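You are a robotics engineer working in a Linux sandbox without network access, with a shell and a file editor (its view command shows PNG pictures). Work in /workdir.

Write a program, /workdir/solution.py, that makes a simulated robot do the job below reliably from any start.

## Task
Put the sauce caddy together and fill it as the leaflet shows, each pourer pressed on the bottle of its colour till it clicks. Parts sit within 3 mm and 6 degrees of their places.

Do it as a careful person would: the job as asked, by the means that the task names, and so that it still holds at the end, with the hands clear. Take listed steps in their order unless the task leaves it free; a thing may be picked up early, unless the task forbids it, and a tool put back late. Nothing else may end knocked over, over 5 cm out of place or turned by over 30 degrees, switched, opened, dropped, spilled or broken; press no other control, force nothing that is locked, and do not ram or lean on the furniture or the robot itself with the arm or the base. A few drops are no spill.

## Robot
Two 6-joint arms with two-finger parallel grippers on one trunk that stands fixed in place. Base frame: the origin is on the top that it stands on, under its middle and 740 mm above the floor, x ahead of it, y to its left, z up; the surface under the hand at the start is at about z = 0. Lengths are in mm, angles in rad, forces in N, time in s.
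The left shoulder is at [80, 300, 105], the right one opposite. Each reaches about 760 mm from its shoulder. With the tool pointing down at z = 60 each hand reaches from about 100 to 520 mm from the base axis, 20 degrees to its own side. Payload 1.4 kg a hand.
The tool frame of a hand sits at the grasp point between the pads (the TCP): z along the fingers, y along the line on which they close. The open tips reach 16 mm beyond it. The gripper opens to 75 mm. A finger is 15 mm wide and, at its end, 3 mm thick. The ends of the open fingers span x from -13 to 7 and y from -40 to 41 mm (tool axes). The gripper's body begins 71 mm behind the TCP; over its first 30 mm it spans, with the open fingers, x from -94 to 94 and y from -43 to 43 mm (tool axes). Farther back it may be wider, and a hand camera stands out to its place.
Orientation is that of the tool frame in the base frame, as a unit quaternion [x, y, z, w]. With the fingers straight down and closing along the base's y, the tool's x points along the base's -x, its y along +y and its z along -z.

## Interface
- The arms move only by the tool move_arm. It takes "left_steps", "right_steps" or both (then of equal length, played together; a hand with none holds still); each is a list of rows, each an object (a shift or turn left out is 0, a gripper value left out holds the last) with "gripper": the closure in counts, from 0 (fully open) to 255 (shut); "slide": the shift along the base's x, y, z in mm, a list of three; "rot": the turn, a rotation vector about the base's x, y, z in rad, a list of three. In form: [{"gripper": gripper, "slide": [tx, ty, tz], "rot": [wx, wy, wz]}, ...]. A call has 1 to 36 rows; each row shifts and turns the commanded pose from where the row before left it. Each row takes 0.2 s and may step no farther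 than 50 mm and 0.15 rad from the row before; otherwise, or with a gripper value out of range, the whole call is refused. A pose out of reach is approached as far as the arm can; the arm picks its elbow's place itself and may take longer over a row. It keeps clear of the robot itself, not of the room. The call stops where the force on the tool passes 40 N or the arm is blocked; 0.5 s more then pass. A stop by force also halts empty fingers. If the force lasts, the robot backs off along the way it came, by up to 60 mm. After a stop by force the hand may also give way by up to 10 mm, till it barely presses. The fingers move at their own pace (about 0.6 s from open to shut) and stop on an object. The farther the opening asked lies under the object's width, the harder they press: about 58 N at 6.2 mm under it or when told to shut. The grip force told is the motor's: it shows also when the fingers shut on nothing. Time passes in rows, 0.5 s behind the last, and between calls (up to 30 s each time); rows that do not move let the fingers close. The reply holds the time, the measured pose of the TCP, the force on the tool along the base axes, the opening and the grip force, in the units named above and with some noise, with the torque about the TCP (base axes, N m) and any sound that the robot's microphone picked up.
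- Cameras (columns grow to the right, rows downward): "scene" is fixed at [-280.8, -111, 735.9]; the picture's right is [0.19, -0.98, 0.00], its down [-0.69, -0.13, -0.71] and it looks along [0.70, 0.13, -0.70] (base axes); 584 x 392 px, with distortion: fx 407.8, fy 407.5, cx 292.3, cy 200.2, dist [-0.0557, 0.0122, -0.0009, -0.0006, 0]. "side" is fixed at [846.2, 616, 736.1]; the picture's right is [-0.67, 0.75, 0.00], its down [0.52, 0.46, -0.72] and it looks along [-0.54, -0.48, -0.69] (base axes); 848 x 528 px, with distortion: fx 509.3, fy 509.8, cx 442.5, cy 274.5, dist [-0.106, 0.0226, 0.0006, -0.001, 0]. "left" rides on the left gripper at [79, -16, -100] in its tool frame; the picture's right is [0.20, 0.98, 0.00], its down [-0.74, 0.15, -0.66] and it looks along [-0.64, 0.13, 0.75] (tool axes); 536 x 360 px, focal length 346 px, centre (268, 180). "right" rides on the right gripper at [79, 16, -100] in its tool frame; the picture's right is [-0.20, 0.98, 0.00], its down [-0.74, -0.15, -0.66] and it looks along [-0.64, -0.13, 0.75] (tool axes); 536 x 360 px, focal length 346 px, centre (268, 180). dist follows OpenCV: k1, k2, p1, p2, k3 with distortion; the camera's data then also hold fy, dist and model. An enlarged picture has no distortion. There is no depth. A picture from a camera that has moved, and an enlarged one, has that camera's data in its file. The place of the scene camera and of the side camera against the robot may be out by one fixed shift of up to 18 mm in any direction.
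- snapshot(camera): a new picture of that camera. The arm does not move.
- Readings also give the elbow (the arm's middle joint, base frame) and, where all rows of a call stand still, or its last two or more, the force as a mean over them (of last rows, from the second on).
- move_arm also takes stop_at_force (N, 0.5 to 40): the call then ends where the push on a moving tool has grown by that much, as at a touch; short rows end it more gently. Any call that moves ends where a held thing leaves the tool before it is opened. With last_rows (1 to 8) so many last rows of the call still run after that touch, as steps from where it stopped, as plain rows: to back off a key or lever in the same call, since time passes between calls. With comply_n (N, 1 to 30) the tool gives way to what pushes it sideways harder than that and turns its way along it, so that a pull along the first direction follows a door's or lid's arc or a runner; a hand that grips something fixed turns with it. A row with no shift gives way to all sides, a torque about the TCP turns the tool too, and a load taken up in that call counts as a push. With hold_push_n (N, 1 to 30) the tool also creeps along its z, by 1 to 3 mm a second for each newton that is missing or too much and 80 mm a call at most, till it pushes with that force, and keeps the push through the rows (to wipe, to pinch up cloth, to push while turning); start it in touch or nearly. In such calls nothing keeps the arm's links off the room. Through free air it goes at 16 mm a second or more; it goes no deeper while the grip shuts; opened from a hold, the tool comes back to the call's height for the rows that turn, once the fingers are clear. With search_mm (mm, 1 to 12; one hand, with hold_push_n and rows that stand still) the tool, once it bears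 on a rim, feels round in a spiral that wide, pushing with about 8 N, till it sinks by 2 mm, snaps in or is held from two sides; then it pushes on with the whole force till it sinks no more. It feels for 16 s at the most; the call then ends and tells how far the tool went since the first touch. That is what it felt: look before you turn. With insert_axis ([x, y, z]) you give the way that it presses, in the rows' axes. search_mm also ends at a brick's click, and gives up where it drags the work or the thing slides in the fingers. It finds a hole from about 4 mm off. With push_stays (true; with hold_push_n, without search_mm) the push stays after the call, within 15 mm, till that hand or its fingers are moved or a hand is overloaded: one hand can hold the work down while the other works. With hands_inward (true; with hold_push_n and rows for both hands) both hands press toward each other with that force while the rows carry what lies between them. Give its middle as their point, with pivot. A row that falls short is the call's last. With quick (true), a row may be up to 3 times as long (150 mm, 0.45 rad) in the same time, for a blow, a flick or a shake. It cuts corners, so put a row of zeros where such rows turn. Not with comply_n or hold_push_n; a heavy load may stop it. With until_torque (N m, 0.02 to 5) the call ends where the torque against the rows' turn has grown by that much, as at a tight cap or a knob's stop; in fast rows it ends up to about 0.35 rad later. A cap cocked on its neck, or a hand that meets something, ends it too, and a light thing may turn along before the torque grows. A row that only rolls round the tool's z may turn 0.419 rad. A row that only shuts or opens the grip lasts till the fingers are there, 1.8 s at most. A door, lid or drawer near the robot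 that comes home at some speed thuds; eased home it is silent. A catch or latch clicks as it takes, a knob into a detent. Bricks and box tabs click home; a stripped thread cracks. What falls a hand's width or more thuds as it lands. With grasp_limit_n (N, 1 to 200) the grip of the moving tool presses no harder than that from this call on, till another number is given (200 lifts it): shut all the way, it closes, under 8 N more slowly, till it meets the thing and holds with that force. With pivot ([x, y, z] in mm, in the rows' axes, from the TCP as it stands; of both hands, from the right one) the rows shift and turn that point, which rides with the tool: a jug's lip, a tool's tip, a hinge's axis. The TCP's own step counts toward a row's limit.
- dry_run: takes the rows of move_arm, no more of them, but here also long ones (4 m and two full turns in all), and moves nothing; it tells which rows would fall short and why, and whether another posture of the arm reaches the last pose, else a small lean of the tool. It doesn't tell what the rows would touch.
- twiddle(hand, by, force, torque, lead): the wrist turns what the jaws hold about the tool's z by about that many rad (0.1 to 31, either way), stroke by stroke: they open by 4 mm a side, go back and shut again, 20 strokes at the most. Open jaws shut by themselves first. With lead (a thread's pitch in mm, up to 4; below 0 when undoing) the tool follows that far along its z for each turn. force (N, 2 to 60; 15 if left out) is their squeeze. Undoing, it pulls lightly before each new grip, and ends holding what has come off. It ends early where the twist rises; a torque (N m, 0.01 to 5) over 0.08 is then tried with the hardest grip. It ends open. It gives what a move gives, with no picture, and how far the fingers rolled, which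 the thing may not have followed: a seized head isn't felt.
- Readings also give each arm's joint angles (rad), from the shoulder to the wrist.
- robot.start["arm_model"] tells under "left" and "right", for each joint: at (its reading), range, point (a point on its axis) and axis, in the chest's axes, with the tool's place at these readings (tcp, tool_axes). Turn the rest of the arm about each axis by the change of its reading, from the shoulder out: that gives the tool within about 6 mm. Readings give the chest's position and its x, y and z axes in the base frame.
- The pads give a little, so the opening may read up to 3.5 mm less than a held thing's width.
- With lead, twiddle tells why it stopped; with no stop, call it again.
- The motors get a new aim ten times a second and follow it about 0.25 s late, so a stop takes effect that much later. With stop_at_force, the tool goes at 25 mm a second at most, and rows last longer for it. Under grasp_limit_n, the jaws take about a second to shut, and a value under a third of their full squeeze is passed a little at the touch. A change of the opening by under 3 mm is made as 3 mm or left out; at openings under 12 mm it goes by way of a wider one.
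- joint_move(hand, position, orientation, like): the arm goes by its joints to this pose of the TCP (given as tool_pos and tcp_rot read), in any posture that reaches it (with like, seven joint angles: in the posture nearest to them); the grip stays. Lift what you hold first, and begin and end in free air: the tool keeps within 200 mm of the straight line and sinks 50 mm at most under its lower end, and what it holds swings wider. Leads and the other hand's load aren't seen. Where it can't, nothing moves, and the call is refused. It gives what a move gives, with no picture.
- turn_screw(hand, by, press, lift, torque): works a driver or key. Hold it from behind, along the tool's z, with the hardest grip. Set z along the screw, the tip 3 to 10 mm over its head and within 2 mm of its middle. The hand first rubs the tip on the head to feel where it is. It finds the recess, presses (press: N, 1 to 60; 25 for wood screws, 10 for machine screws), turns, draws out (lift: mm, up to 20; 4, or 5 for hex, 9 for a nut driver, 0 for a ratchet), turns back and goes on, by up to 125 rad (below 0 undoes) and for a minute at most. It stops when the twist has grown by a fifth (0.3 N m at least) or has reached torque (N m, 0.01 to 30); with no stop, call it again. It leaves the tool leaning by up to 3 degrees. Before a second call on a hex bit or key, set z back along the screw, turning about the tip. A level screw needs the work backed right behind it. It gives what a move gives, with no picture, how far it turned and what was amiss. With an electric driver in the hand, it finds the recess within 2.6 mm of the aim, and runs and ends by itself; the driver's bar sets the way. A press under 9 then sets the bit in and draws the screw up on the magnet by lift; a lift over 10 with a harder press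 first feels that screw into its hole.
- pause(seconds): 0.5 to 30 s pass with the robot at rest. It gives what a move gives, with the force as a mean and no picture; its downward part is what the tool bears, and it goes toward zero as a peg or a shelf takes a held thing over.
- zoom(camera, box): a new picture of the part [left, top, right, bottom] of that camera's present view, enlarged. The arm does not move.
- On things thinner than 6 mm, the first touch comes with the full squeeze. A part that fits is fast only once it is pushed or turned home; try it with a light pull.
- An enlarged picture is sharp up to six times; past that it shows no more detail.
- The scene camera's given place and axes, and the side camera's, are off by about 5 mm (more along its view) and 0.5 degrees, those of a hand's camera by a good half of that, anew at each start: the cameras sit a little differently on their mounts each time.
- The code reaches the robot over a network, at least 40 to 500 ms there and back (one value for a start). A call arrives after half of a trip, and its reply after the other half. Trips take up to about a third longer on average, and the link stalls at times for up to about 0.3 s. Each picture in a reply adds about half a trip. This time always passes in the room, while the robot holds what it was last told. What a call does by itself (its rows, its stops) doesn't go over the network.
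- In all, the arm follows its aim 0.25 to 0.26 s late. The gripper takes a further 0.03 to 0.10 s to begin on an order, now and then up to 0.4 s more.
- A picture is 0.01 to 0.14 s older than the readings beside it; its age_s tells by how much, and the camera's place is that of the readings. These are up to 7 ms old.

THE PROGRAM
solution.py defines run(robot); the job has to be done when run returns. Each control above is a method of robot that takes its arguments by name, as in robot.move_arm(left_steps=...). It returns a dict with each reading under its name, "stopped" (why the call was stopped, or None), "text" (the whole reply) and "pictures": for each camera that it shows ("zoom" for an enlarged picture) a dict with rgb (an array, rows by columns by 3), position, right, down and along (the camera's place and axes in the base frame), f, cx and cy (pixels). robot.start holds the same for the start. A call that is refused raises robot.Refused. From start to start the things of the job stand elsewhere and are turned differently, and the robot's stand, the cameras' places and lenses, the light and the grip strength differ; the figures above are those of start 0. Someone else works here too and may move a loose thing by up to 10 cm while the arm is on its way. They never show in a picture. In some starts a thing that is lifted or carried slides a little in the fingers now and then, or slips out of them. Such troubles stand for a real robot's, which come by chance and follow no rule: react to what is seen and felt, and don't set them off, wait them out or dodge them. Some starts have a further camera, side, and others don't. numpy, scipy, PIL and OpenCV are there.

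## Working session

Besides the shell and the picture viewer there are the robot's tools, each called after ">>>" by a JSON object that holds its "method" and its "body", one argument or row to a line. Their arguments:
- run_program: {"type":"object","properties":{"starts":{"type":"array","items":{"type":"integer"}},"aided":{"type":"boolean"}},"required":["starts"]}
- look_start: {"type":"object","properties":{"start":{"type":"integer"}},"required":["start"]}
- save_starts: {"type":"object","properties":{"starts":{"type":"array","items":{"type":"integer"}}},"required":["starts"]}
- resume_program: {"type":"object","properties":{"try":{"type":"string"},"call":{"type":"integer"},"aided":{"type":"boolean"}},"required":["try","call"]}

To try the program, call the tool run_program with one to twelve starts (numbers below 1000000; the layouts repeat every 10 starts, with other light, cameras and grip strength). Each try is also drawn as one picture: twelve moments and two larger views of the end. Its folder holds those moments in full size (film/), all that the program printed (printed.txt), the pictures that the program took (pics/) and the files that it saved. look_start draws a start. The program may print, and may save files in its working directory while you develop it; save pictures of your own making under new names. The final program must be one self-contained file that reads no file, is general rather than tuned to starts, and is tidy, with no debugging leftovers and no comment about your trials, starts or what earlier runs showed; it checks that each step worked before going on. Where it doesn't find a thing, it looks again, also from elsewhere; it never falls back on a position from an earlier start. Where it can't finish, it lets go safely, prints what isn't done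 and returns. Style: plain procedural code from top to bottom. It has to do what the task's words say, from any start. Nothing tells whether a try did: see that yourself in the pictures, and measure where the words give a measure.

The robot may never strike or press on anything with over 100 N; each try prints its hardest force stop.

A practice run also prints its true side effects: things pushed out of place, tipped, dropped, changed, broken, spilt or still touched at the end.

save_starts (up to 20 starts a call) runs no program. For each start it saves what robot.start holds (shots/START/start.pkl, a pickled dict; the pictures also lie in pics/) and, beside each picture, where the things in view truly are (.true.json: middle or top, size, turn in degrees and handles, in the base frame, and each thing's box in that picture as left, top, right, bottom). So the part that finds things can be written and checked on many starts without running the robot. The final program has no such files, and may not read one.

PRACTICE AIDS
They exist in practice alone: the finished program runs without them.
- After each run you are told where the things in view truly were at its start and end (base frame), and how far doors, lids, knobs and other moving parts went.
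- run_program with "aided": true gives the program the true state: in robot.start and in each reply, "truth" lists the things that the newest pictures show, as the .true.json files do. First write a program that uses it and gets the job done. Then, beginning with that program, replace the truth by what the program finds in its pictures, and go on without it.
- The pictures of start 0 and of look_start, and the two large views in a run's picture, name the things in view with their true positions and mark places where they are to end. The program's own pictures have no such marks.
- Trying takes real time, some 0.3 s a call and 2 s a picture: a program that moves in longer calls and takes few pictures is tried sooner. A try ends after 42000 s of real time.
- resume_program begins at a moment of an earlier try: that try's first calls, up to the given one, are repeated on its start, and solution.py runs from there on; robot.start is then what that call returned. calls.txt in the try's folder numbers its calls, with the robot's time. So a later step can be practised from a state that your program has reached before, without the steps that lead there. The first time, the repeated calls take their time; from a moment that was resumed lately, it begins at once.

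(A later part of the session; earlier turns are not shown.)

```bash
cd /workdir; cat src/c_arms.py src/d_belief.py src/f_motion.py
```

```text
# ------------------------------------------------------------------ the arms

SIDE = {"left": 1.0, "right": -1.0}
OTHER = {"left": "right", "right": "left"}
LOWEST = np.array([-2.583, -1.536, 0.035, -1.536, 0.035, -2.059])
HIGHEST = np.array([3.019, 2.059, 3.054, 1.536, 3.107, 2.059])
UPPER_ARM, FOREARM, WRIST, TOOL = shift(0, 0, 264), shift(-60, 0, 245), shift(0, 0, 74.1), shift(44.2, 0, 166.1)
PARKED = {"left": np.array([-0.4, -0.5, 1.3, 1.0, 1.57, 0]), "right": np.array([0.15, -0.5, 1.2, 1.1, 1.57, 0])}

# Balls (x, y, z, radius) that cover the upper arm, the forearm and the wrist.
LINK_BALLS = [np.array([[0, 0, z, 44] for z in (60, 110, 160, 210)] + [[0, 0, 264, 60]], float),
              np.array([[-68, 0, 22, 56], [-60, 0, 245, 46]] + [[-60, 0, z, 40] for z in (65, 110, 155, 200)], float),
              np.array([[0, 0, 37, 38], [0, 0, 74, 38], [-32, 0, 74, 36], [-62, 0, 74, 38]], float)]
# The stand is the camera's post and the arms' feet. The robot keeps its arms from the feet as if these were larger.
STAND = [cylinder(50, 0, 90), cylinder(24, 0, 620, shift(0, 0, 64) @ rot(Y, -0.303)),
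         cylinder(75, 640, 780, shift(-150, 0, 0))]
FEET = []
for mounting in shift(65, (300, -300), 0):
    STAND += [box((-43, -102, 0), (33, 102, 20), mounting), cylinder(50, 0, 140, mounting)]
    FEET += [box((-43, -105, 0), (33, 105, 50), mounting), cylinder(60, 0, 120, mounting)]


def hand_balls(hand, opening):
    """Balls that cover the fingers, the gripper's body and its camera, in the tool frame."""
    balls = []
    for z in (14, 8, 1, -7, -16, -26, -37, -49, -61):
        r = np.interp(-z, (-16, 0, 20, 40, 60), (1.6, 3, 5.5, 9, 13))
        heel = np.interp(-z, (-16, 0, 20, 40, 55, 62), (-6, -20, -37, -57, -80, -97)) + r
        for x in np.linspace(7 - r, heel, int((7 - r - heel) / max(9, 1.6 * r)) + 2):
            balls += [[x, s * (opening / 2 + r), z, r] for s in (-1, 1)]
    balls += [[x, y, -83, 13] for x in (-84, -64, -44, -24, -6) for y in (-33, -11, 11, 33)]
    balls += [[-44, 0, -108, 31], [-44, 0, -132, 31], [-80, 0, -102, 16], [86, -18 * SIDE[hand], -108, 19]]
    return np.array(balls + [[x, -0.2 * SIDE[hand] * x, -108, 8] for x in (-5, 10, 25, 40, 55, 68)])


def link_poses(hand, q):
    """Upper arm, forearm, wrist and tool at the joint angles q."""
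    s = SIDE[hand]
    upper = shift(60, 300 * s, 105) @ rot(Z, -s * q[..., 0]) @ shift(20, 0, 0) @ rot(Y, q[..., 1])
    fore = upper @ UPPER_ARM @ rot(Y, q[..., 2])
    wrist = fore @ FOREARM @ rot(Y, q[..., 3])
    return upper, fore, wrist, wrist @ WRIST @ rot(X, -s * (q[..., 4] - np.pi / 2)) @ rot(Z, -s * q[..., 5]) @ TOOL


def tool_at(hand, q):
    return link_poses(hand, q)[3]


def angles_for(hand, T):
    """The joint angles that put the tool at T, and the mm of reach left over."""
    s, upper, fore = SIDE[hand], UPPER_ARM[2, 3], length(FOREARM[:3, 3])
    centre = (T @ inv(TOOL))[..., :3, 3] - (60, 300 * s, 105)
    bearing = np.arctan2(centre[..., 1], centre[..., 0])
    M = rot(Z, -bearing) @ T
    pitch = np.arctan2(M[..., 0, 2], M[..., 2, 2]) % (2 * np.pi)
    out = length(centre[..., :2]) - 20 - WRIST[2, 3] * np.sin(pitch)
    up = centre[..., 2] - WRIST[2, 3] * np.cos(pitch)
    bend = np.arccos(np.clip((out ** 2 + up ** 2 - upper ** 2 - fore ** 2) / (2 * upper * fore), -1, 1))
    shoulder = np.arctan2(out, up) - np.arctan2(fore * np.sin(bend), upper + fore * np.cos(bend))
    elbow = bend + np.arctan2(-FOREARM[0, 3], FOREARM[2, 3])
    q = [-s * bearing, shoulder, elbow, pitch - shoulder - elbow,
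         np.pi / 2 + s * np.arcsin(np.clip(M[..., 1, 2], -1, 1)), -s * np.arctan2(M[..., 1, 0], M[..., 1, 1])]
    return np.stack(q, -1), upper + fore - np.hypot(out, up)


def joint_loads(hand, q):
    """The torques (N m) that the arm's weight puts on its joints."""
    upper, fore, wrist, tool = link_poses(hand, q)
    centre = (wrist @ WRIST)[:3, 3]
    joints = [(upper[:3, 1], upper[:3, 3]), (fore[:3, 1], fore[:3, 3]), (wrist[:3, 1], wrist[:3, 3]),
              (-SIDE[hand] * wrist[:3, 0], centre), (-SIDE[hand] * tool[:3, 2], centre)]
    places = np.array([upper @ (0, 0, 132, 1), fore @ (-54, 0, 121, 1),
                       wrist @ (0, 0, 64, 1), tool @ (-44, 0, -100, 1)])[:, :3]
    weights = np.array([14.4, 9.6, 8.5, 6.9]) / 1000
    loads = [0.0]
    for j, (axis, point) in enumerate(joints):
        lever = weights[min(j, 3):] @ (places[min(j, 3):] - point)
        loads.append(axis[1] * lever[0] - axis[0] * lever[1])
    return np.array(loads)


# ------------------------------------------------------------------ what is believed

rig = {}      # the robot, its last reply, its cameras' data and the pictures worth keeping
arms = {}     # for each hand: its posture as read, its commanded pose, its opening and what it holds
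belief = {}   # the filter's state: a pose or six joint values under each key
rests_on = {}  # for each thing: the thing or hand that carries it, or None for the table

# How far each error of an arm may go, in degrees for each joint: a fixed offset, a sag for each N m,
# a backlash, and what is left, which changes as the arm moves.
JOINT_ERRORS = {"offset": 2.5, "sag": (0, 0.15, 0.35, 0.5, 1, 1), "backlash": 0.15, "slack": 0.08}
KEYS = ["stand", "scene", "side"] + list(MODELS) + [(h, e) for h in SIDE for e in ("mount", "eye", *JOINT_ERRORS)]
SPAN = {key: slice(6 * i, 6 * i + 6) for i, key in enumerate(KEYS)}
covariance = np.zeros((6 * len(KEYS), 6 * len(KEYS)))
first_belief, first_doubts = {}, np.zeros(len(covariance))  # what was believed before any fit
NOWHERE = shift(0, 0, -5000)
chance = np.random.default_rng(0)


def believe(key, value, sigma):
    """Begin anew with one part of the state."""
    belief[key] = first_belief[key] = value
    first_doubts[SPAN[key]] = sigma
    covariance[SPAN[key], :] = covariance[:, SPAN[key]] = 0
    doubt(key, sigma)



def doubt(key, sigma, frame=np.eye(4)):
    """Add to the uncertainty of one part of the state, along and about the axes of a frame."""
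    steps = to_step(frame @ from_step(np.diag(sigma)) @ inv(frame))
    covariance[SPAN[key], SPAN[key]] += steps.T @ steps


def doubt_the_rig():
    """How uncertain the arms and cameras are before any picture."""
    believe("stand", np.eye(4), sigmas(5, 1))
    for camera in ("scene", "side"):
        believe(camera, np.eye(4), sigmas((10, 10, 13), 0.5))
    for hand in SIDE:
        believe((hand, "mount"), np.eye(4), sigmas(0.7, 0.2))
        believe((hand, "eye"), np.eye(4), sigmas((2.2, 2.2, 5), 0.35))
        for error, size in JOINT_ERRORS.items():
            believe((hand, error), np.zeros(6), np.radians(size) * np.ones(6))


def remember():
    return dict(belief), dict(rests_on), covariance.copy()


def recall(state):
    belief.update(state[0])
    rests_on.update(state[1])
    covariance[:] = state[2]


def put(name, carrier, pose, sigma):
    rests_on[name] = carrier
    believe(name, pose, sigma)


def lose(name):
    """A thing that is not found counts as far below the table, out of everything's way."""
    rig["last seen"][name] = pose_of(name)
    put(name, None, NOWHERE, np.zeros(6))


def is_lost(name):
    return pose_of(name)[2, 3] < NOWHERE[2, 3] / 2


def nudged(value, step):
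    return value + step if value.ndim == 1 else value @ from_step(step)


def base_of(hand):
    foot = shift(60, 300 * SIDE[hand], 0)
    return belief["stand"] @ foot @ belief[hand, "mount"] @ inv(foot)


def posture_of(hand, q, swing):
    """Joint readings, with the load on each joint and the side of its backlash that it lies on."""
    loads = joint_loads(hand, q)
    return dict(q=q, loads=loads, sides=np.r_[swing, np.tanh(loads[1:] / 0.05)])


def true_angles(hand, posture):
    return (posture["q"] + belief[hand, "offset"] + belief[hand, "slack"]
            + belief[hand, "sag"] * posture["loads"] + belief[hand, "backlash"] * posture["sides"])


def reading_for(hand, angles):
    """What the joints read when they truly stand at these angles."""
    return 2 * angles - true_angles(hand, posture_of(hand, angles, 0))


def pose_of(name, postures=None):
    """Where a thing, a hand or (None) the table truly is."""
    if name is None:
        return np.eye(4)
    if name in SIDE:
        return base_of(name) @ tool_at(name, true_angles(name, (postures or arms)[name]))
    return pose_of(rests_on[name], postures) @ belief[name]


def keys_of(name):
    """The parts of the state that the pose of a thing, a hand or the table depends on."""
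    if name in SIDE:
        return ["stand"] + [(name, error) for error in ("mount", *JOINT_ERRORS)]
    return [name] + keys_of(rests_on[name]) if name else []


def camera_pose(picture):
    camera = picture["camera"]
    seat = pose_of(camera, picture["arms"]) @ rig["eyes"][camera] if camera in SIDE else rig["eyes"][camera]
    return seat @ belief[(camera, "eye") if camera in SIDE else camera]


def seen_from(picture, name):
    return inv(camera_pose(picture)) @ pose_of(name, picture["arms"])


def sensitivity(picture, name):
    """How the pose of a thing against a camera changes with the state."""
    camera = picture["camera"]
    keys = keys_of(name) + (keys_of(camera) + [(camera, "eye")] if camera in SIDE else [camera])
    slope, back = np.zeros((6, len(covariance))), inv(seen_from(picture, name))
    for key in dict.fromkeys(keys):
        value, poses = belief[key], []
        for step in 1e-5 * np.eye(6):
            belief[key] = nudged(value, step)
            poses.append(seen_from(picture, name))
        belief[key] = value
        slope[:, SPAN[key]] = to_step(back @ np.array(poses)).T / 1e-5
    return slope


def age_slack(hand, q):
    """Forget the leftover error of an arm, the more the farther it has moved since it was last seen."""
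    keep, key = np.exp(-length(q - arms[hand]["seen at"]) / 0.4), (hand, "slack")
    arms[hand]["seen at"] = q
    belief[key] = keep * belief[key]
    covariance[SPAN[key], :] *= keep
    covariance[:, SPAN[key]] *= keep
    doubt(key, np.full(6, np.radians(JOINT_ERRORS["slack"]) * np.sqrt(1 - keep ** 2)))


def absorb(slope, miss, weight):
    """One Kalman update; the weight is the inverse covariance of the miss."""
    gain = covariance @ slope.T @ weight
    step = gain @ miss
    covariance[:] -= gain @ slope @ covariance
    covariance[:] = (covariance + covariance.T) / 2
    for key in belief:
        belief[key] = nudged(belief[key], step[SPAN[key]])


def carried_by(name):
    """The things that a thing or hand carries, also by way of others."""
    return [other for other in rests_on if name in keys_of(rests_on[other]) or (name, "mount") in keys_of(other)]


def held_by(hand):
    return next((name for name in rests_on if rests_on[name] == hand), None)


def solids_of(names, postures=None):
    solids = []
    for name in names:
        pose = pose_of(name, postures)
        solids += [(pose @ frame, half, is_round) for frame, half, is_round in MODELS[name]["solids"]]
    return solids


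def arm_balls(hand, angles, tool_balls):
    """The centres and radii of the balls that cover an arm at these true angles."""
    sets = LINK_BALLS + [tool_balls]
    centres = [apply(base_of(hand) @ pose, balls[:, :3]) for pose, balls in zip(link_poses(hand, angles), sets)]
    return np.concatenate(centres, -2), np.concatenate([balls[:, 3] for balls in sets])


# ------------------------------------------------------------------ moving

SPARE_TO_TAKE, SPARE_TO_LET_GO = 22, 8  # how much wider than a thing the fingers open


def note_angles(hand, q):
    arm = arms[hand]
    swung = q[0] - arm["q"][0]
    arm.update(posture_of(hand, q, np.sign(swung) if abs(swung) > 0.01 else arm["sides"][0]))


def note(reply):
    """Take in the readings of a reply."""
    rig["reply"] = reply
    rig["sounds"] += str(reply.get("heard", ""))
    for hand in SIDE:
        read = tool_at(hand, np.delete(reply[hand + "_joint angles"], 2))
        read[:3, 3] = reply[hand + "_tool_pos"]
        force = np.array(reply.get(hand + "_mean force", reply[hand + "_force"]))
        arms[hand].update(read=read, opening=reply[hand + "_width"], force=force)
        note_angles(hand, angles_for(hand, read)[0])


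def send(hand, poses, **options):
    """Command the tool through poses, as it reads them. False if it was stopped on the way."""
    arm = arms[hand]
    for first in range(0, len(poses), 36):
        part = np.array([arm["aim"], *poses[first:first + 36]])
        rows = [{"slide": step[:3].tolist(), "rot": step[3:].tolist()} for step in between(part[:-1], part[1:])]
        reply = call("move_arm", **{hand + "_steps": rows}, **options)
        note(reply)
        stopped = reply["stopped"] or any("out of reach" in key for key in reply)
        if stopped:
            line = glide(part[0], part[-1], 200) if "row's line" in str(reply["stopped"]) else arm["read"][None]
            arm["aim"] = line[length(line[:, :3, 3] - arm["read"][:3, 3]).argmin()]
        else:
            arm["aim"] = part[-1]
        held = held_by(hand)
        if held and ("left the tool" in str(reply["stopped"]) or arm["opening"] < 3):
            lose(held)
            set_opening(hand, MODELS[held]["grip"] + SPARE_TO_LET_GO)
            raise Setback(f"the {held} slipped out")
        if stopped:
            return False
    return True


def shun(hand):
    """Keep away from the posture at which an arm has just been stopped."""
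    arms[hand]["stopped at"].append(landmarks(hand, true_angles(hand, arms[hand])))


def trim(hand, share):
    """Allow for a share of how far the tool rests from its command; the next move makes it good."""
    arm = arms[hand]
    arm["aim"] = stepped(arm["aim"], share * between(arm["aim"], arm["read"]))


def set_opening(hand, opening, **options):
    counts = int(np.clip(round(255 * (1 - opening / 75)), 0, 255))
    note(call("move_arm", **{hand + "_steps": [{"gripper": counts}]}, **options))



def slide_to(hand, T, pace=10.0, rest=0, **options):
    """Move the tool straight to where it truly is at T, by pace mm a row, and rest for some rows."""
    arm = arms[hand]
    goal = tool_at(hand, reading_for(hand, angles_for(hand, inv(base_of(hand)) @ T)[0]))
    step = between(arm["aim"], goal)
    count = int(max(length(step[:3]), 250 * length(step[3:])) / pace) + 1
    return send(hand, [*glide(arm["aim"], goal, count + 1)[1:]] + rest * [goal], **options)


def settle(hand, T, tolerance, points=None, tries=5):
    """Trim the command until the given points of the tool frame are within tolerance of where T puts them."""
    points = np.zeros((1, 3)) if points is None else points
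    for attempt in range(tries + 1):
        off = length((apply(pose_of(hand), points) - apply(T, points)) * (1, 1, 0.6)).max()
        if off < tolerance or attempt == tries:
            return off
        trim(hand, min(0.6, 1.5 / off))
        slide_to(hand, T)


def obstacles(hand, ignore=(), other_angles=None):
    """Every solid that an arm has to keep clear of."""
    other = OTHER[hand]
    bulk = np.array([[-44, 0, -95, 66], [-22, 0, -35, 62], [80, 0, -108, 40]], float)
    centres, radii = arm_balls(other, true_angles(other, arms[other]) if other_angles is None else other_angles, bulk)
    solids = [cylinder(r, -r, r, shift(*centre)) for centre, r in zip(centres, radii)]
    names = [name for name in rests_on if name not in ignore and name not in carried_by(hand)]
    return solids + STAND + FEET + rig["unknown"] + solids_of(names)


def tool_cover(hand):
    """The balls that cover a hand and what it carries."""
    back = inv(pose_of(hand))
    loads = [apply(back @ pose_of(name), MODELS[name]["skin"]) for name in carried_by(hand)]
    return np.vstack([hand_balls(hand, arms[hand]["opening"])] + [np.c_[load, np.ones(len(load))] for load in loads])


def room(hand, angles, tool_balls, solids, enough=45.0):
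    """For each posture, the least gap between the arm and the table, the solids or itself."""
    centres, radii = arm_balls(hand, angles, tool_balls)
    upper, links = len(LINK_BALLS[0]), sum(map(len, LINK_BALLS))
    own = length(centres[:, :upper, None] - centres[:, None, links::3]) - radii[:upper, None] - radii[links::3]
    points, sizes = centres[:, upper - 2:].reshape(-1, 3), np.tile(radii[upper - 2:], len(angles))
    gaps = points[:, 2] - sizes
    gaps = np.minimum(gaps + 6 * ((gaps > 2) & (sizes < 3.5)), enough)  # fingertips may come close to the table
    low, high = points.min(0), points.max(0)
    for solid in solids:
        middle, extent = solid[0][:3, 3], abs(solid[0][:3, :3]) @ solid[1] + enough
        if (middle - extent < high + 46).all() and (middle + extent > low - 46).all():
            near = np.flatnonzero(points[:, 2] - sizes < middle[2] + extent[2])
            near = near[(abs(points[near, :2] - middle[:2]) < extent[:2] + sizes[near, None]).all(1)]
            gaps[near] = np.minimum(gaps[near], distance(points[near], solid) - sizes[near])
    gaps = np.minimum(gaps.reshape(len(angles), -1).min(1), own.min((1, 2)))
    if arms[hand]["stopped at"]:
        closeness = np.exp(-(cdist(landmarks(hand, angles), arms[hand]["stopped at"]) / 50) ** 2).sum(1)
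        gaps = np.minimum(gaps, 2.8 / (closeness + 1e-3))
    return gaps


def freedom(hand, angles):
    """How many degrees the nearest joint is from its end."""
    read = angles - belief[hand, "offset"]
    return np.degrees(np.minimum(read - LOWEST, HIGHEST - read).min(-1))


def solve(hand, T):
    """The true angles for a tool pose, and the margin that is left in degrees or mm of reach."""
    angles, reach = angles_for(hand, inv(base_of(hand)) @ T)
    return angles, np.minimum(freedom(hand, angles), reach)


def landmarks(hand, angles):
    """Coordinates in which the distance between two postures is about the way that the hand goes."""
    return np.concatenate([tool_at(hand, angles)[..., :3, 3], angles * (150, 100, 100, 100, 100, 80)], -1)



def waypoints(hand, start, goal, width, grips):
    """Random postures round the way between two, mostly above it. A load is upright in them or leans to gain height."""
    count, ends = 900, tool_at(hand, np.array([start, goal]))
    share = np.clip(chance.uniform(-0.3, 1.3, (count, 1)), 0, 1)
    angles = start + share * (goal - start)
    angles[:, 5] += chance.normal(0, 0.25 * width, count) * (goal[5] - start[5])
    poses, scale = tool_at(hand, angles), chance.uniform(0.1, 1, (count, 1)) * width
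    places = poses[:, :3, 3] + scale * (chance.normal(size=(count, 3)) * (70, 70, 50) + (0, 0, 80))
    outwards = np.cross(places - (60, 300 * SIDE[hand], 0), (0, 0, 1))
    turns = scale * chance.normal(size=(count, 3)) * (0.05, 0.05, 0.4)
    tilts = np.clip((places[:, 2:] - 90) / 400, 0, 0.5) * chance.uniform(0, 1.3, (count, 1))
    turns += tilts * outwards / length(outwards)[:, None]
    for grip in grips:
        turns += np.cross((poses @ grip)[:, :3, 2], (0, 0, 1))
    poses = from_step(np.c_[np.zeros((count, 3)), turns]) @ poses
    poses[:, :3, 3] = places
    exits = [shift(0, 0, up) @ ends @ shift(0, 0, -back) for up, back in grid((0, 40, 90), (0, 50))[1:]]
    angles, reach = angles_for(hand, np.concatenate(exits + [poses]))
    return angles[np.minimum(freedom(hand, angles), reach) > 3]


def way_out(hand, angles, gaps_at, gap):
    """Corners of a short way from a posture to one with a gap round it; it never comes nearer to anything."""
    corners, strides = [angles], np.arange(1, 13)
    for _ in range(3):
        here, tool = gaps_at(corners[-1][None])[0], tool_at(hand, corners[-1])
        if here > gap:
            break
        up, back = np.eye(6)[Z], np.r_[-tool[:3, 2], 0, 0, 0]
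        moves = np.vstack([up, back, chance.normal(size=(60, 6)) + up / 2])
        poses = from_step(moves * (0, 0, 0, 0.008, 0.008, 0.015)) @ tool
        poses[:, :3, 3] = tool[:3, 3] + 7 * moves[:, :3] / length(moves[:, :3])[:, None]
        ways = corners[-1] + strides[:, None] * (angles_for(hand, poses)[0] - corners[-1])[:, None]
        gaps = gaps_at(ways.reshape(-1, 6)).reshape(len(moves), -1)
        gaps[freedom(hand, ways) < min(2, freedom(hand, corners[-1]) - 0.1)] = -np.inf
        scores = np.minimum(gaps, gap + 4) - 0.1 * strides
        scores[np.minimum.accumulate(gaps, 1) < here - 0.3] = -np.inf
        if scores.max() > here:
            corners.append(ways.reshape(-1, 6)[scores.argmax()])
    return corners


def plan_path(hand, goal, gap):
    """Corners of a way to a posture that keeps a gap to everything and an upright load upright, or None."""
    start, cover, solids = true_angles(hand, arms[hand]), tool_cover(hand), obstacles(hand)
    grips = [belief[name] for name in rests_on if rests_on[name] == hand]
    most_lean = [max(0.4, lean(tool_at(hand, np.array([start, goal])) @ grip).max() + 0.1) for grip in grips]
    grips = [grip for grip, most in zip(grips, most_lean) if most < 0.8]

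    def gaps_at(angles):
        gaps = room(hand, angles, cover, solids, gap + 5)
        for grip, most in zip(grips, most_lean):
            gaps[lean(tool_at(hand, angles) @ grip) > most] = -np.inf
        return gaps

    def snag(a, b):
        """The tightest posture between two if it is too tight, else None."""
        way = np.linspace(a, b, int(length(landmarks(hand, a) - landmarks(hand, b)) / 10) + 3)
        for part in (way[1::3], way):
            gaps = gaps_at(part)
            if gaps.min() < least:
                return part[gaps.argmin()]
        return None

    leaving, arriving = (way_out(hand, end, gaps_at, gap) for end in (start, goal))
    ends = np.array([leaving[-1], arriving[-1]])
    least = min(gap, gaps_at(ends).min() - 1)
    if least < 2:
        return None
    if snag(*ends) is None:
        return leaving + arriving[::-1]
    for width, count in ((1.0, 200), (1.6, 350), (2.2, 500)):
        nodes = waypoints(hand, *ends, width, grips)[:count]
        nodes = np.vstack([ends, nodes[gaps_at(nodes) > least]])
        marks = landmarks(hand, nodes)
        spans, cleared = cdist(marks, marks) + 1e-6, np.zeros((len(nodes), len(nodes)), bool)
        cost, risk = 80 + spans + (width - 1) * spans ** 2 / 200, np.zeros(spans.shape)
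        for _ in range(150):
            total, before = dijkstra(cost + risk * ~cleared, indices=1, return_predecessors=True)
            if np.isinf(total[0]):
                break
            route = [0]
            while route[-1] != 1:
                route.append(before[route[-1]])
            for a, b in zip(route, route[1:]):
                tight = None if cleared[a, b] else snag(nodes[a], nodes[b])
                if tight is not None:
                    cost[a, b] = cost[b, a] = np.inf
                    away = length(marks - landmarks(hand, tight))
                    risk += 100 * np.exp(-(away[:, None] + away - spans) / 25)  # for links that pass near it
                    break
                cleared[a, b] = cleared[b, a] = True
            else:
                return leaving + list(nodes[route[1:-1]]) + arriving[::-1]
    return None


def travel(hand, goal):
    """Take an arm to a posture by a free way. False if there is none or the arm was stopped."""
    arm = arms[hand]
    corners = plan_path(hand, goal, 18) or plan_path(hand, goal, 12) or plan_path(hand, goal, 7)
    if corners is None:
        return False
    trim(hand, 0.7)
    corners = [angles_for(hand, arm["aim"])[0]] + [reading_for(hand, corner) for corner in corners[1:]]
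    pace, poses = (28 if carried_by(hand) else 42), []
    for a, b in zip(corners, corners[1:]):
        steps = between(*np.stack([tool_at(hand, np.linspace(a, b, 21))[k:k + 20] for k in (0, 1)]))
        cruise = 20 * max(length(steps[:, :3]).max(), 340 * length(steps[:, 3:]).max()) / pace
        rows = np.arange(int(cruise) + 3)
        speeds = np.minimum(1, np.minimum((rows + 1) / 2, (len(rows) - rows) / 2.5 - 0.1))
        poses += list(tool_at(hand, a + (np.cumsum(speeds) / speeds.sum())[:, None] * (b - a)))
    arrived = send(hand, poses)
    trim(hand, 0.5)
    if not arrived:
        shun(hand)
    return arrived




def is_parked(hand):
    return length(true_angles(hand, arms[hand]) - PARKED[hand]) < 0.15


def park(hand):
    """Fold an arm out of the way, unless it holds something."""
    if not held_by(hand) and not is_parked(hand):
        need(any(travel(hand, PARKED[hand]) for _ in range(4)), f"the {hand} arm found no way back")


def view_of(hand, points, near, far, gap, earlier=()):
    """Move an empty hand to where its camera best sees the points, unlike in earlier views, and take a picture."""
    if held_by(hand):
        return None
    park(OTHER[hand])
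    count = 600
    targets = points[chance.integers(len(points), size=count)]
    offset = targets - (60, 300 * SIDE[hand], 0)
    azimuth = np.arctan2(offset[:, 1], offset[:, 0]) + chance.uniform(-1.1, 1.1, count)
    tools = pointing(azimuth, chance.uniform(-0.2, 0.6, count)) @ rot(X, chance.normal(0, 0.15, count))
    cameras = tools @ rig["eyes"][hand]
    rays = np.c_[chance.uniform(-0.3, 0.3, count), chance.uniform(-0.35, 0, count), np.ones(count)]
    rays *= chance.uniform(near, far, (count, 1)) / length(rays)[:, None]
    cameras[:, :3, 3] = targets - (cameras[:, :3, :3] @ rays[..., None])[..., 0]
    angles, margin = solve(hand, cameras @ inv(rig["eyes"][hand]))
    angles = angles[margin > 6][:100]
    if len(angles):
        angles = angles[room(hand, angles, tool_cover(hand), obstacles(hand)) > gap][:30]
    scores = []
    for option in angles:
        picture = planned_picture(hand, rig["shots"][hand])
        picture["arms"][hand].update(posture_of(hand, reading_for(hand, option), 0))
        novelty = min([length(option - view["arms"][hand]["q"]) for view in earlier if view["camera"] == hand] + [1])
        effort = 1 + 0.08 * length(option - arms[hand]["q"])
        scores.append(in_sight(picture, points).mean() * (0.3 + novelty) / effort)
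    for k in np.argsort(scores)[::-1][:3]:
        if scores[k] > 0 and travel(hand, angles[k]):
            return take_picture(hand)
    return None
```

```bash
cd /workdir; cat src/h_plan.py
```

```text
# ------------------------------------------------------------------ choosing grasps and places

DETOUR = 2.5  # what it costs to handle a thing once more


def misplacement(name):
    """How far a part is from its place, as a share of what is allowed."""
    carrier, place = PLACES[name]
    if rests_on[name] != carrier:
        return np.inf
    if name in POURERS:
        return 0.0 if name in rig["clicked"] else np.inf
    offs = to_step(inv(place @ MODELS[name]["turns"]) @ belief[name])
    off = offs[length(offs[:, 3:]).argmin()]
    return max(length(off[:3]) / 3, np.degrees(length(off[3:] if name in BOARDS else off[3:5])) / 6)


def unfinished(share=1.0):
    return [name for name in PLACES if misplacement(name) > share]


def loose_things():
    return [name for name in SMALL if rests_on[name] is None and not is_lost(name)]


def backed_off(name, carrier, tools):
    """Where the tool comes from to take a thing from its carrier, and goes to after letting go."""
    if name in SMALL and carrier not in SIDE:
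        return shift(0, 0, 45) @ tools
    return tools @ shift(0, 0, -110 if carrier in SIDE else -45)


def clear_height(carrier):
    """How far a thing has to rise to be free of what it rests on."""
    return {None: 0, "holder": 12, "caddy": 40}.get(carrier, 11)


def strain(tools, margin, gap):
    """What it costs to work near the ends of the joints, near other things, or with a leaning tool."""
    cost = (5 / np.maximum(margin, 0.1)) ** 2 + (3 / np.maximum(gap, 0.1)) ** 2 + (4 - 4 * lean(tools) / np.pi) ** 2
    return np.where((margin > 1.5) & (gap > 1), cost, np.inf)


def grade(hand, ways, opening, solids):
    """The cost of each way; the last axis before the poses runs along a way."""
    angles, margin = solve(hand, ways)
    margin = margin.min(-1)
    gap, reached = np.zeros(margin.shape), margin > 1.5
    if reached.any():
        gaps = room(hand, angles[reached].reshape(-1, 6), hand_balls(hand, opening), solids, 15)
        gap[reached] = gaps.reshape(reached.sum(), -1).min(1)
    return strain(ways[..., 0, :, :], margin, gap)


def ways_at(name, carrier, pose, grips):
    """For each like-looking turn of a thing and each grip: the tool at it, backed off, and with it lifted free."""
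    tools = pose @ MODELS[name]["turns"][:, None] @ grips
    return np.stack([tools, backed_off(name, carrier, tools), shift(0, 0, clear_height(carrier) + 10) @ tools], -3)


def grade_at(hand, name, carrier, pose, spare, ignore, grips=None):
    """The cost of each turn and grip with which a hand may take or leave a thing at a pose."""
    grips = MODELS[name]["grasps"] if grips is None else grips
    ways = ways_at(name, carrier, pose, grips)
    solids = obstacles(hand, [name, *carried_by(name), *ignore], PARKED[OTHER[hand]])
    return grade(hand, ways, width_at(name, grips[0]) + spare, solids), ways


def has_fallen(name):
    return rests_on[name] not in SIDE and lean(pose_of(name)) > 0.1


def spare_for(name):
    """How much wider than a thing the fingers open for it; less where room may be short."""
    return SPARE_TO_LET_GO + 2 if rests_on[name] in ["caddy", *BOTTLES] or has_fallen(name) else SPARE_TO_TAKE


def arm_work(starts, goals):
    """What it costs to swing an arm from each of some postures to each of others."""
    return 0.1 * cdist(starts, goals)


def best_transfer(name, carrier, place, ignore=()):
    """The cheapest way for one hand to bring a thing to a place on a carrier: cost, hand, and its ways at both ends."""
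    best = (np.inf, None, None, None)
    for hand in SIDE:
        taking, take_ways = grade_at(hand, name, rests_on[name], pose_of(name), spare_for(name), ignore)
        usable = np.flatnonzero(taking.min(0) < best[0])
        if not len(usable):
            continue
        grasps = MODELS[name]["grasps"][usable]
        leaving, leave_ways = grade_at(hand, name, carrier, pose_of(carrier) @ place, SPARE_TO_LET_GO, ignore, grasps)
        for k in range(len(usable)):
            takes, leaves = take_ways[:, usable[k]], leave_ways[:, k]
            work = arm_work(solve(hand, takes[:, 0])[0], solve(hand, leaves[:, 0])[0])
            totals = taking[:, usable[k], None] + leaving[:, k] + work
            first, last = np.unravel_index(totals.argmin(), totals.shape)
            if totals[first, last] < best[0]:
                best = (totals[first, last], hand, takes[first], leaves[last])
    return best


def hand_gaps(name, giver, hold, grasps):
    """How near the hands come to each other while one takes a thing, by each of the grasps, from the other's hold."""
    sets = []
    for hand, tools in ((giver, hold[None]), (OTHER[giver], grasps)):
        balls = hand_balls(hand, width_at(name, tools[0]) + SPARE_TO_TAKE / 2)
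        sets.append((apply(tools, balls[:, :3]), balls[:, 3] + 2))
    (giving, giving_radii), (taking, taking_radii) = sets
    return np.array([(cdist(giving[0], balls) - giving_radii[:, None] - taking_radii).min() for balls in taking])


def best_handover(name, giver, hold):
    """The cheapest way to pass a thing to the other hand in the air: cost, the thing's pose, and that hand's grasp.

    If that hand can't bring it to its place, the grasp is one to stand it on the table, or to pass a board back.
    """
    taker, model = OTHER[giver], MODELS[name]
    turns = model["turns"][::3 if name in SMALL else 1]
    grips = model["grasps"] if name in SMALL else model["holds"][:2 * len(model["grasps"])]
    grasps = (turns[:, None] @ grips).reshape(-1, 4, 4)
    onwards = grade_at(taker, name, PLACES[name][0], final_pose(name), SPARE_TO_LET_GO, (), grips)[0].min(0)
    onwards = np.minimum(onwards, 2 * DETOUR + 10 * (np.pi * (name in SMALL) - lean(grips)) ** 2)
    gaps = hand_gaps(name, giver, hold, grasps)
    costs = (np.tile(onwards, len(turns)) + (12 / np.maximum(gaps, 0.1)) ** 2)[gaps > 2]
    grasps = grasps[gaps > 2]
    poses = shift(*chance.uniform((230, -120, 200), (430, 120, 330), (2000, 3)).T)
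    poses[:, :3, :3] = Rotation.from_quat(chance.normal(size=(len(poses), 4))).as_matrix()
    giving = np.stack([poses @ hold, backed_off(name, giver, poses @ hold)], 1)
    margins = solve(giver, giving)[1].min(1)
    poses, giving, margins = poses[margins > 8], giving[margins > 8], margins[margins > 8]
    taking = np.stack([poses[:, None] @ grasps, backed_off(name, giver, poses[:, None] @ grasps)], 2)
    margins = np.minimum(margins[:, None], solve(taker, taking)[1].min(2))
    costs = costs + (15 / np.maximum(margins, 0.1)) ** 2 + lean(poses)[:, None] / 3
    for k, j in np.c_[np.unravel_index(np.argsort(costs, None)[:30], costs.shape)]:
        angles = {giver: solve(giver, giving[k])[0], taker: solve(taker, taking[k, j])[0]}
        if margins[k, j] > 5 and all(room(hand, angles[hand][1:], hand_balls(hand, 60),
                                          obstacles(hand, [name], angles[OTHER[hand]][0])) > 20 for hand in SIDE):
            return costs[k, j], poses[k], grasps[j]
    return np.inf, None, None


def best_hold(name):
    """The cheapest way to pick a thing up however it lies and pass it to the other hand: cost, hand and tool pose."""
    holds, options = MODELS[name]["holds"], []
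    widths = np.array([width_at(name, hold) for hold in holds])
    for hand in SIDE:
        for width in set(widths):
            alike = holds[widths == width]
            costs, ways = grade_at(hand, name, rests_on[name], pose_of(name), spare_for(name), (), alike)
            options += [(costs[turn, k], hand, ways[turn, k, 0], alike[k]) for k, turn in enumerate(costs.argmin(0))]
    best = (np.inf, None, None)
    for cost, hand, tool, hold in sorted(options, key=lambda option: option[0])[:25]:
        if cost + 1 < best[0]:
            best = min(best, (cost + best_handover(name, hand, hold)[0], hand, tool), key=lambda option: option[0])
    return best


def blockers(hand, ways, opening, names):
    """Those of the things that the hand comes too near to on its ways."""
    angles = solve(hand, ways)[0].reshape(-1, 6)
    balls = hand_balls(hand, opening)
    centres, radii = arm_balls(hand, angles, balls)
    points, sizes = centres.reshape(-1, 3), np.tile(radii, len(angles))
    return [name for name in names if min((distance(points, solid) - sizes).min() for solid in solids_of([name])) < 6]


def free_spots(name, count, keep_out=()):
    """Places in the middle of the table with room round them, and away from the given points."""
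    spots = np.c_[chance.uniform(130, 470, 3000), chance.uniform(-240, 260, 3000), np.full(3000, 15)]
    solids = STAND + solids_of([other for other in rests_on if other != name and rests_on[other] not in SIDE])
    gaps = np.min([distance(spots, solid) for solid in solids], 0)
    if len(keep_out):
        gaps = np.minimum(gaps, cdist(spots[:, :2], keep_out[:, :2]).min(1) - 10)
    spots = spots[np.argsort(-np.minimum(gaps, 70), kind="stable")[:min(count, (gaps > 40).sum())]]
    return shift(spots[:, 0], spots[:, 1], 0)


def best_stopover(name, keep_out=()):
    """The place on the table that a thing is best brought to on its way to the caddy: cost and pose."""
    spots = free_spots(name, 14, keep_out)
    if not len(spots):
        return np.inf, None
    legs = []
    for on, pose, spare in ((rests_on[name], pose_of(name), spare_for(name)),
                            (PLACES[name][0], final_pose(name), SPARE_TO_LET_GO)):
        legs.append([grade_at(hand, name, on, pose, spare, ())[0].min(0) for hand in SIDE])
    there = np.array([[grade_at(hand, name, None, spot, SPARE_TO_TAKE, ())[0].min(0) for hand in SIDE]
                      for spot in spots])
    costs = (there + legs[0]).min((1, 2)) + np.minimum((there + legs[1]).min((1, 2)), 20)
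    return costs.min(), spots[costs.argmin()]


def final_pose(name):
    """Where a part is to end, as the caddy now stands."""
    carrier, place = PLACES[name]
    return (final_pose(carrier) if carrier in PLACES else pose_of(carrier)) @ place


def swept(name, goal):
    """Poses of a thing that slides to a goal, and the points that it passes."""
    poses = glide(pose_of(name), goal, 9)
    parts = [name] + carried_by(name)
    skin = np.vstack([apply(inv(pose_of(name)) @ pose_of(part), MODELS[part]["skin"]) for part in parts])
    return poses, apply(poses, skin).reshape(-1, 3)


def best_drag(name, goal):
    """The cheapest way to slide a thing to a goal: cost, hand, grasp, and the loose things that are in the way."""
    poses, points = swept(name, goal)
    parts, loose, model = [name] + carried_by(name), loose_things(), MODELS[name]
    fixed = STAND + solids_of([other for other in rests_on if other not in parts + loose])
    gaps = np.min([distance(points, solid) for solid in fixed], 0).reshape(len(poses), -1).min(1)
    best = (np.inf, None, None, [])
    if gaps[1:].min() < min(15, gaps[0] - 1):
        return best
    under = [other for other in loose if distance(points, cylinder(22, 0, 200, pose_of(other))).min() < 14]
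    tools = poses[::2] @ model["grasps"][:, None]
    ways = np.concatenate([tools, backed_off(name, None, tools[:, [0, -1]])], 1)
    opening = model["grip"] + SPARE_TO_TAKE
    for hand in SIDE:
        costs = grade(hand, ways, opening, obstacles(hand, parts + loose, PARKED[OTHER[hand]]))
        costs += grade(hand, ways[:, [0, -2]], opening, solids_of(carried_by(name))) / 2
        for k in np.argsort(costs)[:6]:
            if costs[k] < best[0]:
                others = sorted({*under, *blockers(hand, ways[k], opening, loose)})
                if costs[k] + DETOUR * len(others) < best[0]:
                    best = (costs[k] + DETOUR * len(others), hand, model["grasps"][k], others)
    return best


@contextmanager
def supposing(poses):
    """Think things over as if some stood at other poses."""
    kept = dict(belief), dict(rests_on)
    belief.update(poses)
    try:
        yield
    finally:
        belief.update(kept[0])
        rests_on.update(kept[1])


def rehearse(caddy_pose, holder_pose, limit=np.inf):
    """What the whole job would cost with the caddy and the holder at these poses."""
    with supposing({"caddy": caddy_pose}):
        total = 0.0 if np.allclose(holder_pose, pose_of("holder")) else best_drag("holder", holder_pose)[0]
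        belief["holder"] = holder_pose
        for name in unfinished():
            carrier, place = PLACES[name]
            if total > limit:
                break
            cost = best_transfer(name, carrier, place, loose_things())[0]
            if name not in BOARDS and cost > DETOUR:
                for hand in SIDE:
                    leaving = grade_at(hand, name, carrier, final_pose(name), SPARE_TO_LET_GO, loose_things())[0]
                    cost = min(cost, leaving.min() + DETOUR + 1)
            total += cost
            rests_on[name], belief[name] = carrier, place
    return total


def reach_costs(caddy_poses):
    """A quick estimate of rehearse for many poses of the caddy: it only minds the joints and the caddy's own parts."""
    back, built, total = inv(pose_of("caddy")), list(MODELS["caddy"]["solids"]), 0
    movable = loose_things() + ["caddy"]
    for name in PLACES:
        model, place, options = MODELS[name], back @ final_pose(name), []
        ways = ways_at(name, PLACES[name][0], place, model["grasps"])[::2 if "profile" in model else 1]
        for hand in SIDE if misplacement(name) > 1 else []:
            taking = grade_at(hand, name, rests_on[name], pose_of(name), SPARE_TO_TAKE, movable)[0].min(0)
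            taking = taking if name in BOARDS else np.minimum(taking, DETOUR + 1)
            balls = hand_balls(hand, model["grip"] + SPARE_TO_LET_GO)
            points = apply(ways[:, :, 0], balls[:, :3])
            gaps = np.min([distance(points.reshape(-1, 3), solid) for solid in built], 0).reshape(points.shape[:-1])
            gaps = (np.minimum(gaps, points[..., 2]) - balls[:, 3]).min(-1)
            usable = (gaps > 1) & (taking < np.inf)
            margin = solve(hand, caddy_poses[:, None, None] @ ways[usable][:, ::2])[1].min(-1)
            costs = strain(ways[usable][:, 0], margin, gaps[usable]) + np.broadcast_to(taking, usable.shape)[usable]
            options.append(costs.min(1, initial=np.inf))
        total = total + (np.minimum(*options) if options else 0)
        built += [(place @ frame, half, is_round) for frame, half, is_round in model["solids"]]
    return total


def far_from(pose, home):
    step = between(home, pose)
    return length(step[:2]) > 38 or abs(step[5]) > 0.4


def choose_holder_pose():
    """The pose of the holder, its own if that will do, at which every board in it can be taken."""
    def taking(pose):
        with supposing({"holder": pose}):
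            return 3 * sum(min(grade_at(hand, board, "holder", pose_of(board), SPARE_TO_TAKE, loose_things())[0].min()
                               for hand in SIDE) for board in carried_by("holder"))

    here = pose_of("holder")
    with supposing({"caddy": NOWHERE}):
        best = (taking(here) - DETOUR, here)
        for dx, dy, turn in grid((-20, -35, -55, -75, -95), (0, 15, -15, 40, -40), (0, 0.3, -0.3)):
            pose = shift(dx, dy, 0) @ here @ rot(Z, turn)
            cost = np.hypot(dx, dy) / 50 + abs(turn) + DETOUR * far_from(pose, here)
            for further in (taking, lambda pose: best_drag("holder", pose)[0]):
                cost += further(pose) if cost < best[0] else 0
            if cost < best[0]:
                best = (cost, pose)
    return best[1]


def choose_caddy_pose(holder_pose):
    """The pose of the caddy, its own if that will do, at which it is easiest to put together and fill."""
    here, count = pose_of("caddy"), 700
    offsets = chance.normal(size=(count, 2)) * 80 + np.clip(((320, 30) - here[:2, 3]) / 2, -70, 70)
    turns = np.clip(chance.normal(0, 1, count), -2.6, 2.6)
    poses = shift(offsets[:, 0], offsets[:, 1], 0) @ here @ rot(Z, turns)
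    poses = poses[(poses[:, 0, 3] > 200) & (abs(poses[:, 1, 3] - 20) < max(240, abs(here[1, 3] - 20)))]
    steps = between(here, poses)
    efforts = length(steps[:, :2]) / 100 + abs(steps[:, 5])
    spots = np.reshape([pose_of(name)[:3, 3] for name in loose_things()], (-1, 3))
    passed = np.array([apply(inv(glide(here, pose, 7)), spots) for pose in poses])
    crowd = (length(np.maximum(abs(passed[..., :2]) - (93, 64), 0)).min(1) < 36).sum(1)
    with supposing({"holder": holder_pose}):
        estimates = reach_costs(poses) + efforts + DETOUR * crowd
    best, tried = (rehearse(here, holder_pose) - 2 * DETOUR, here), 0
    for k in np.argsort(estimates):
        if estimates[k] >= best[0] or tried == 6:
            break
        dragging = best_drag("caddy", poses[k])[0] + efforts[k]
        if dragging < np.inf:
            cost = dragging + rehearse(poses[k], holder_pose, best[0] - dragging)
            best, tried = min(best, (cost, poses[k]), key=lambda option: option[0]), tried + (best[0] < np.inf)
    return best[1]
```

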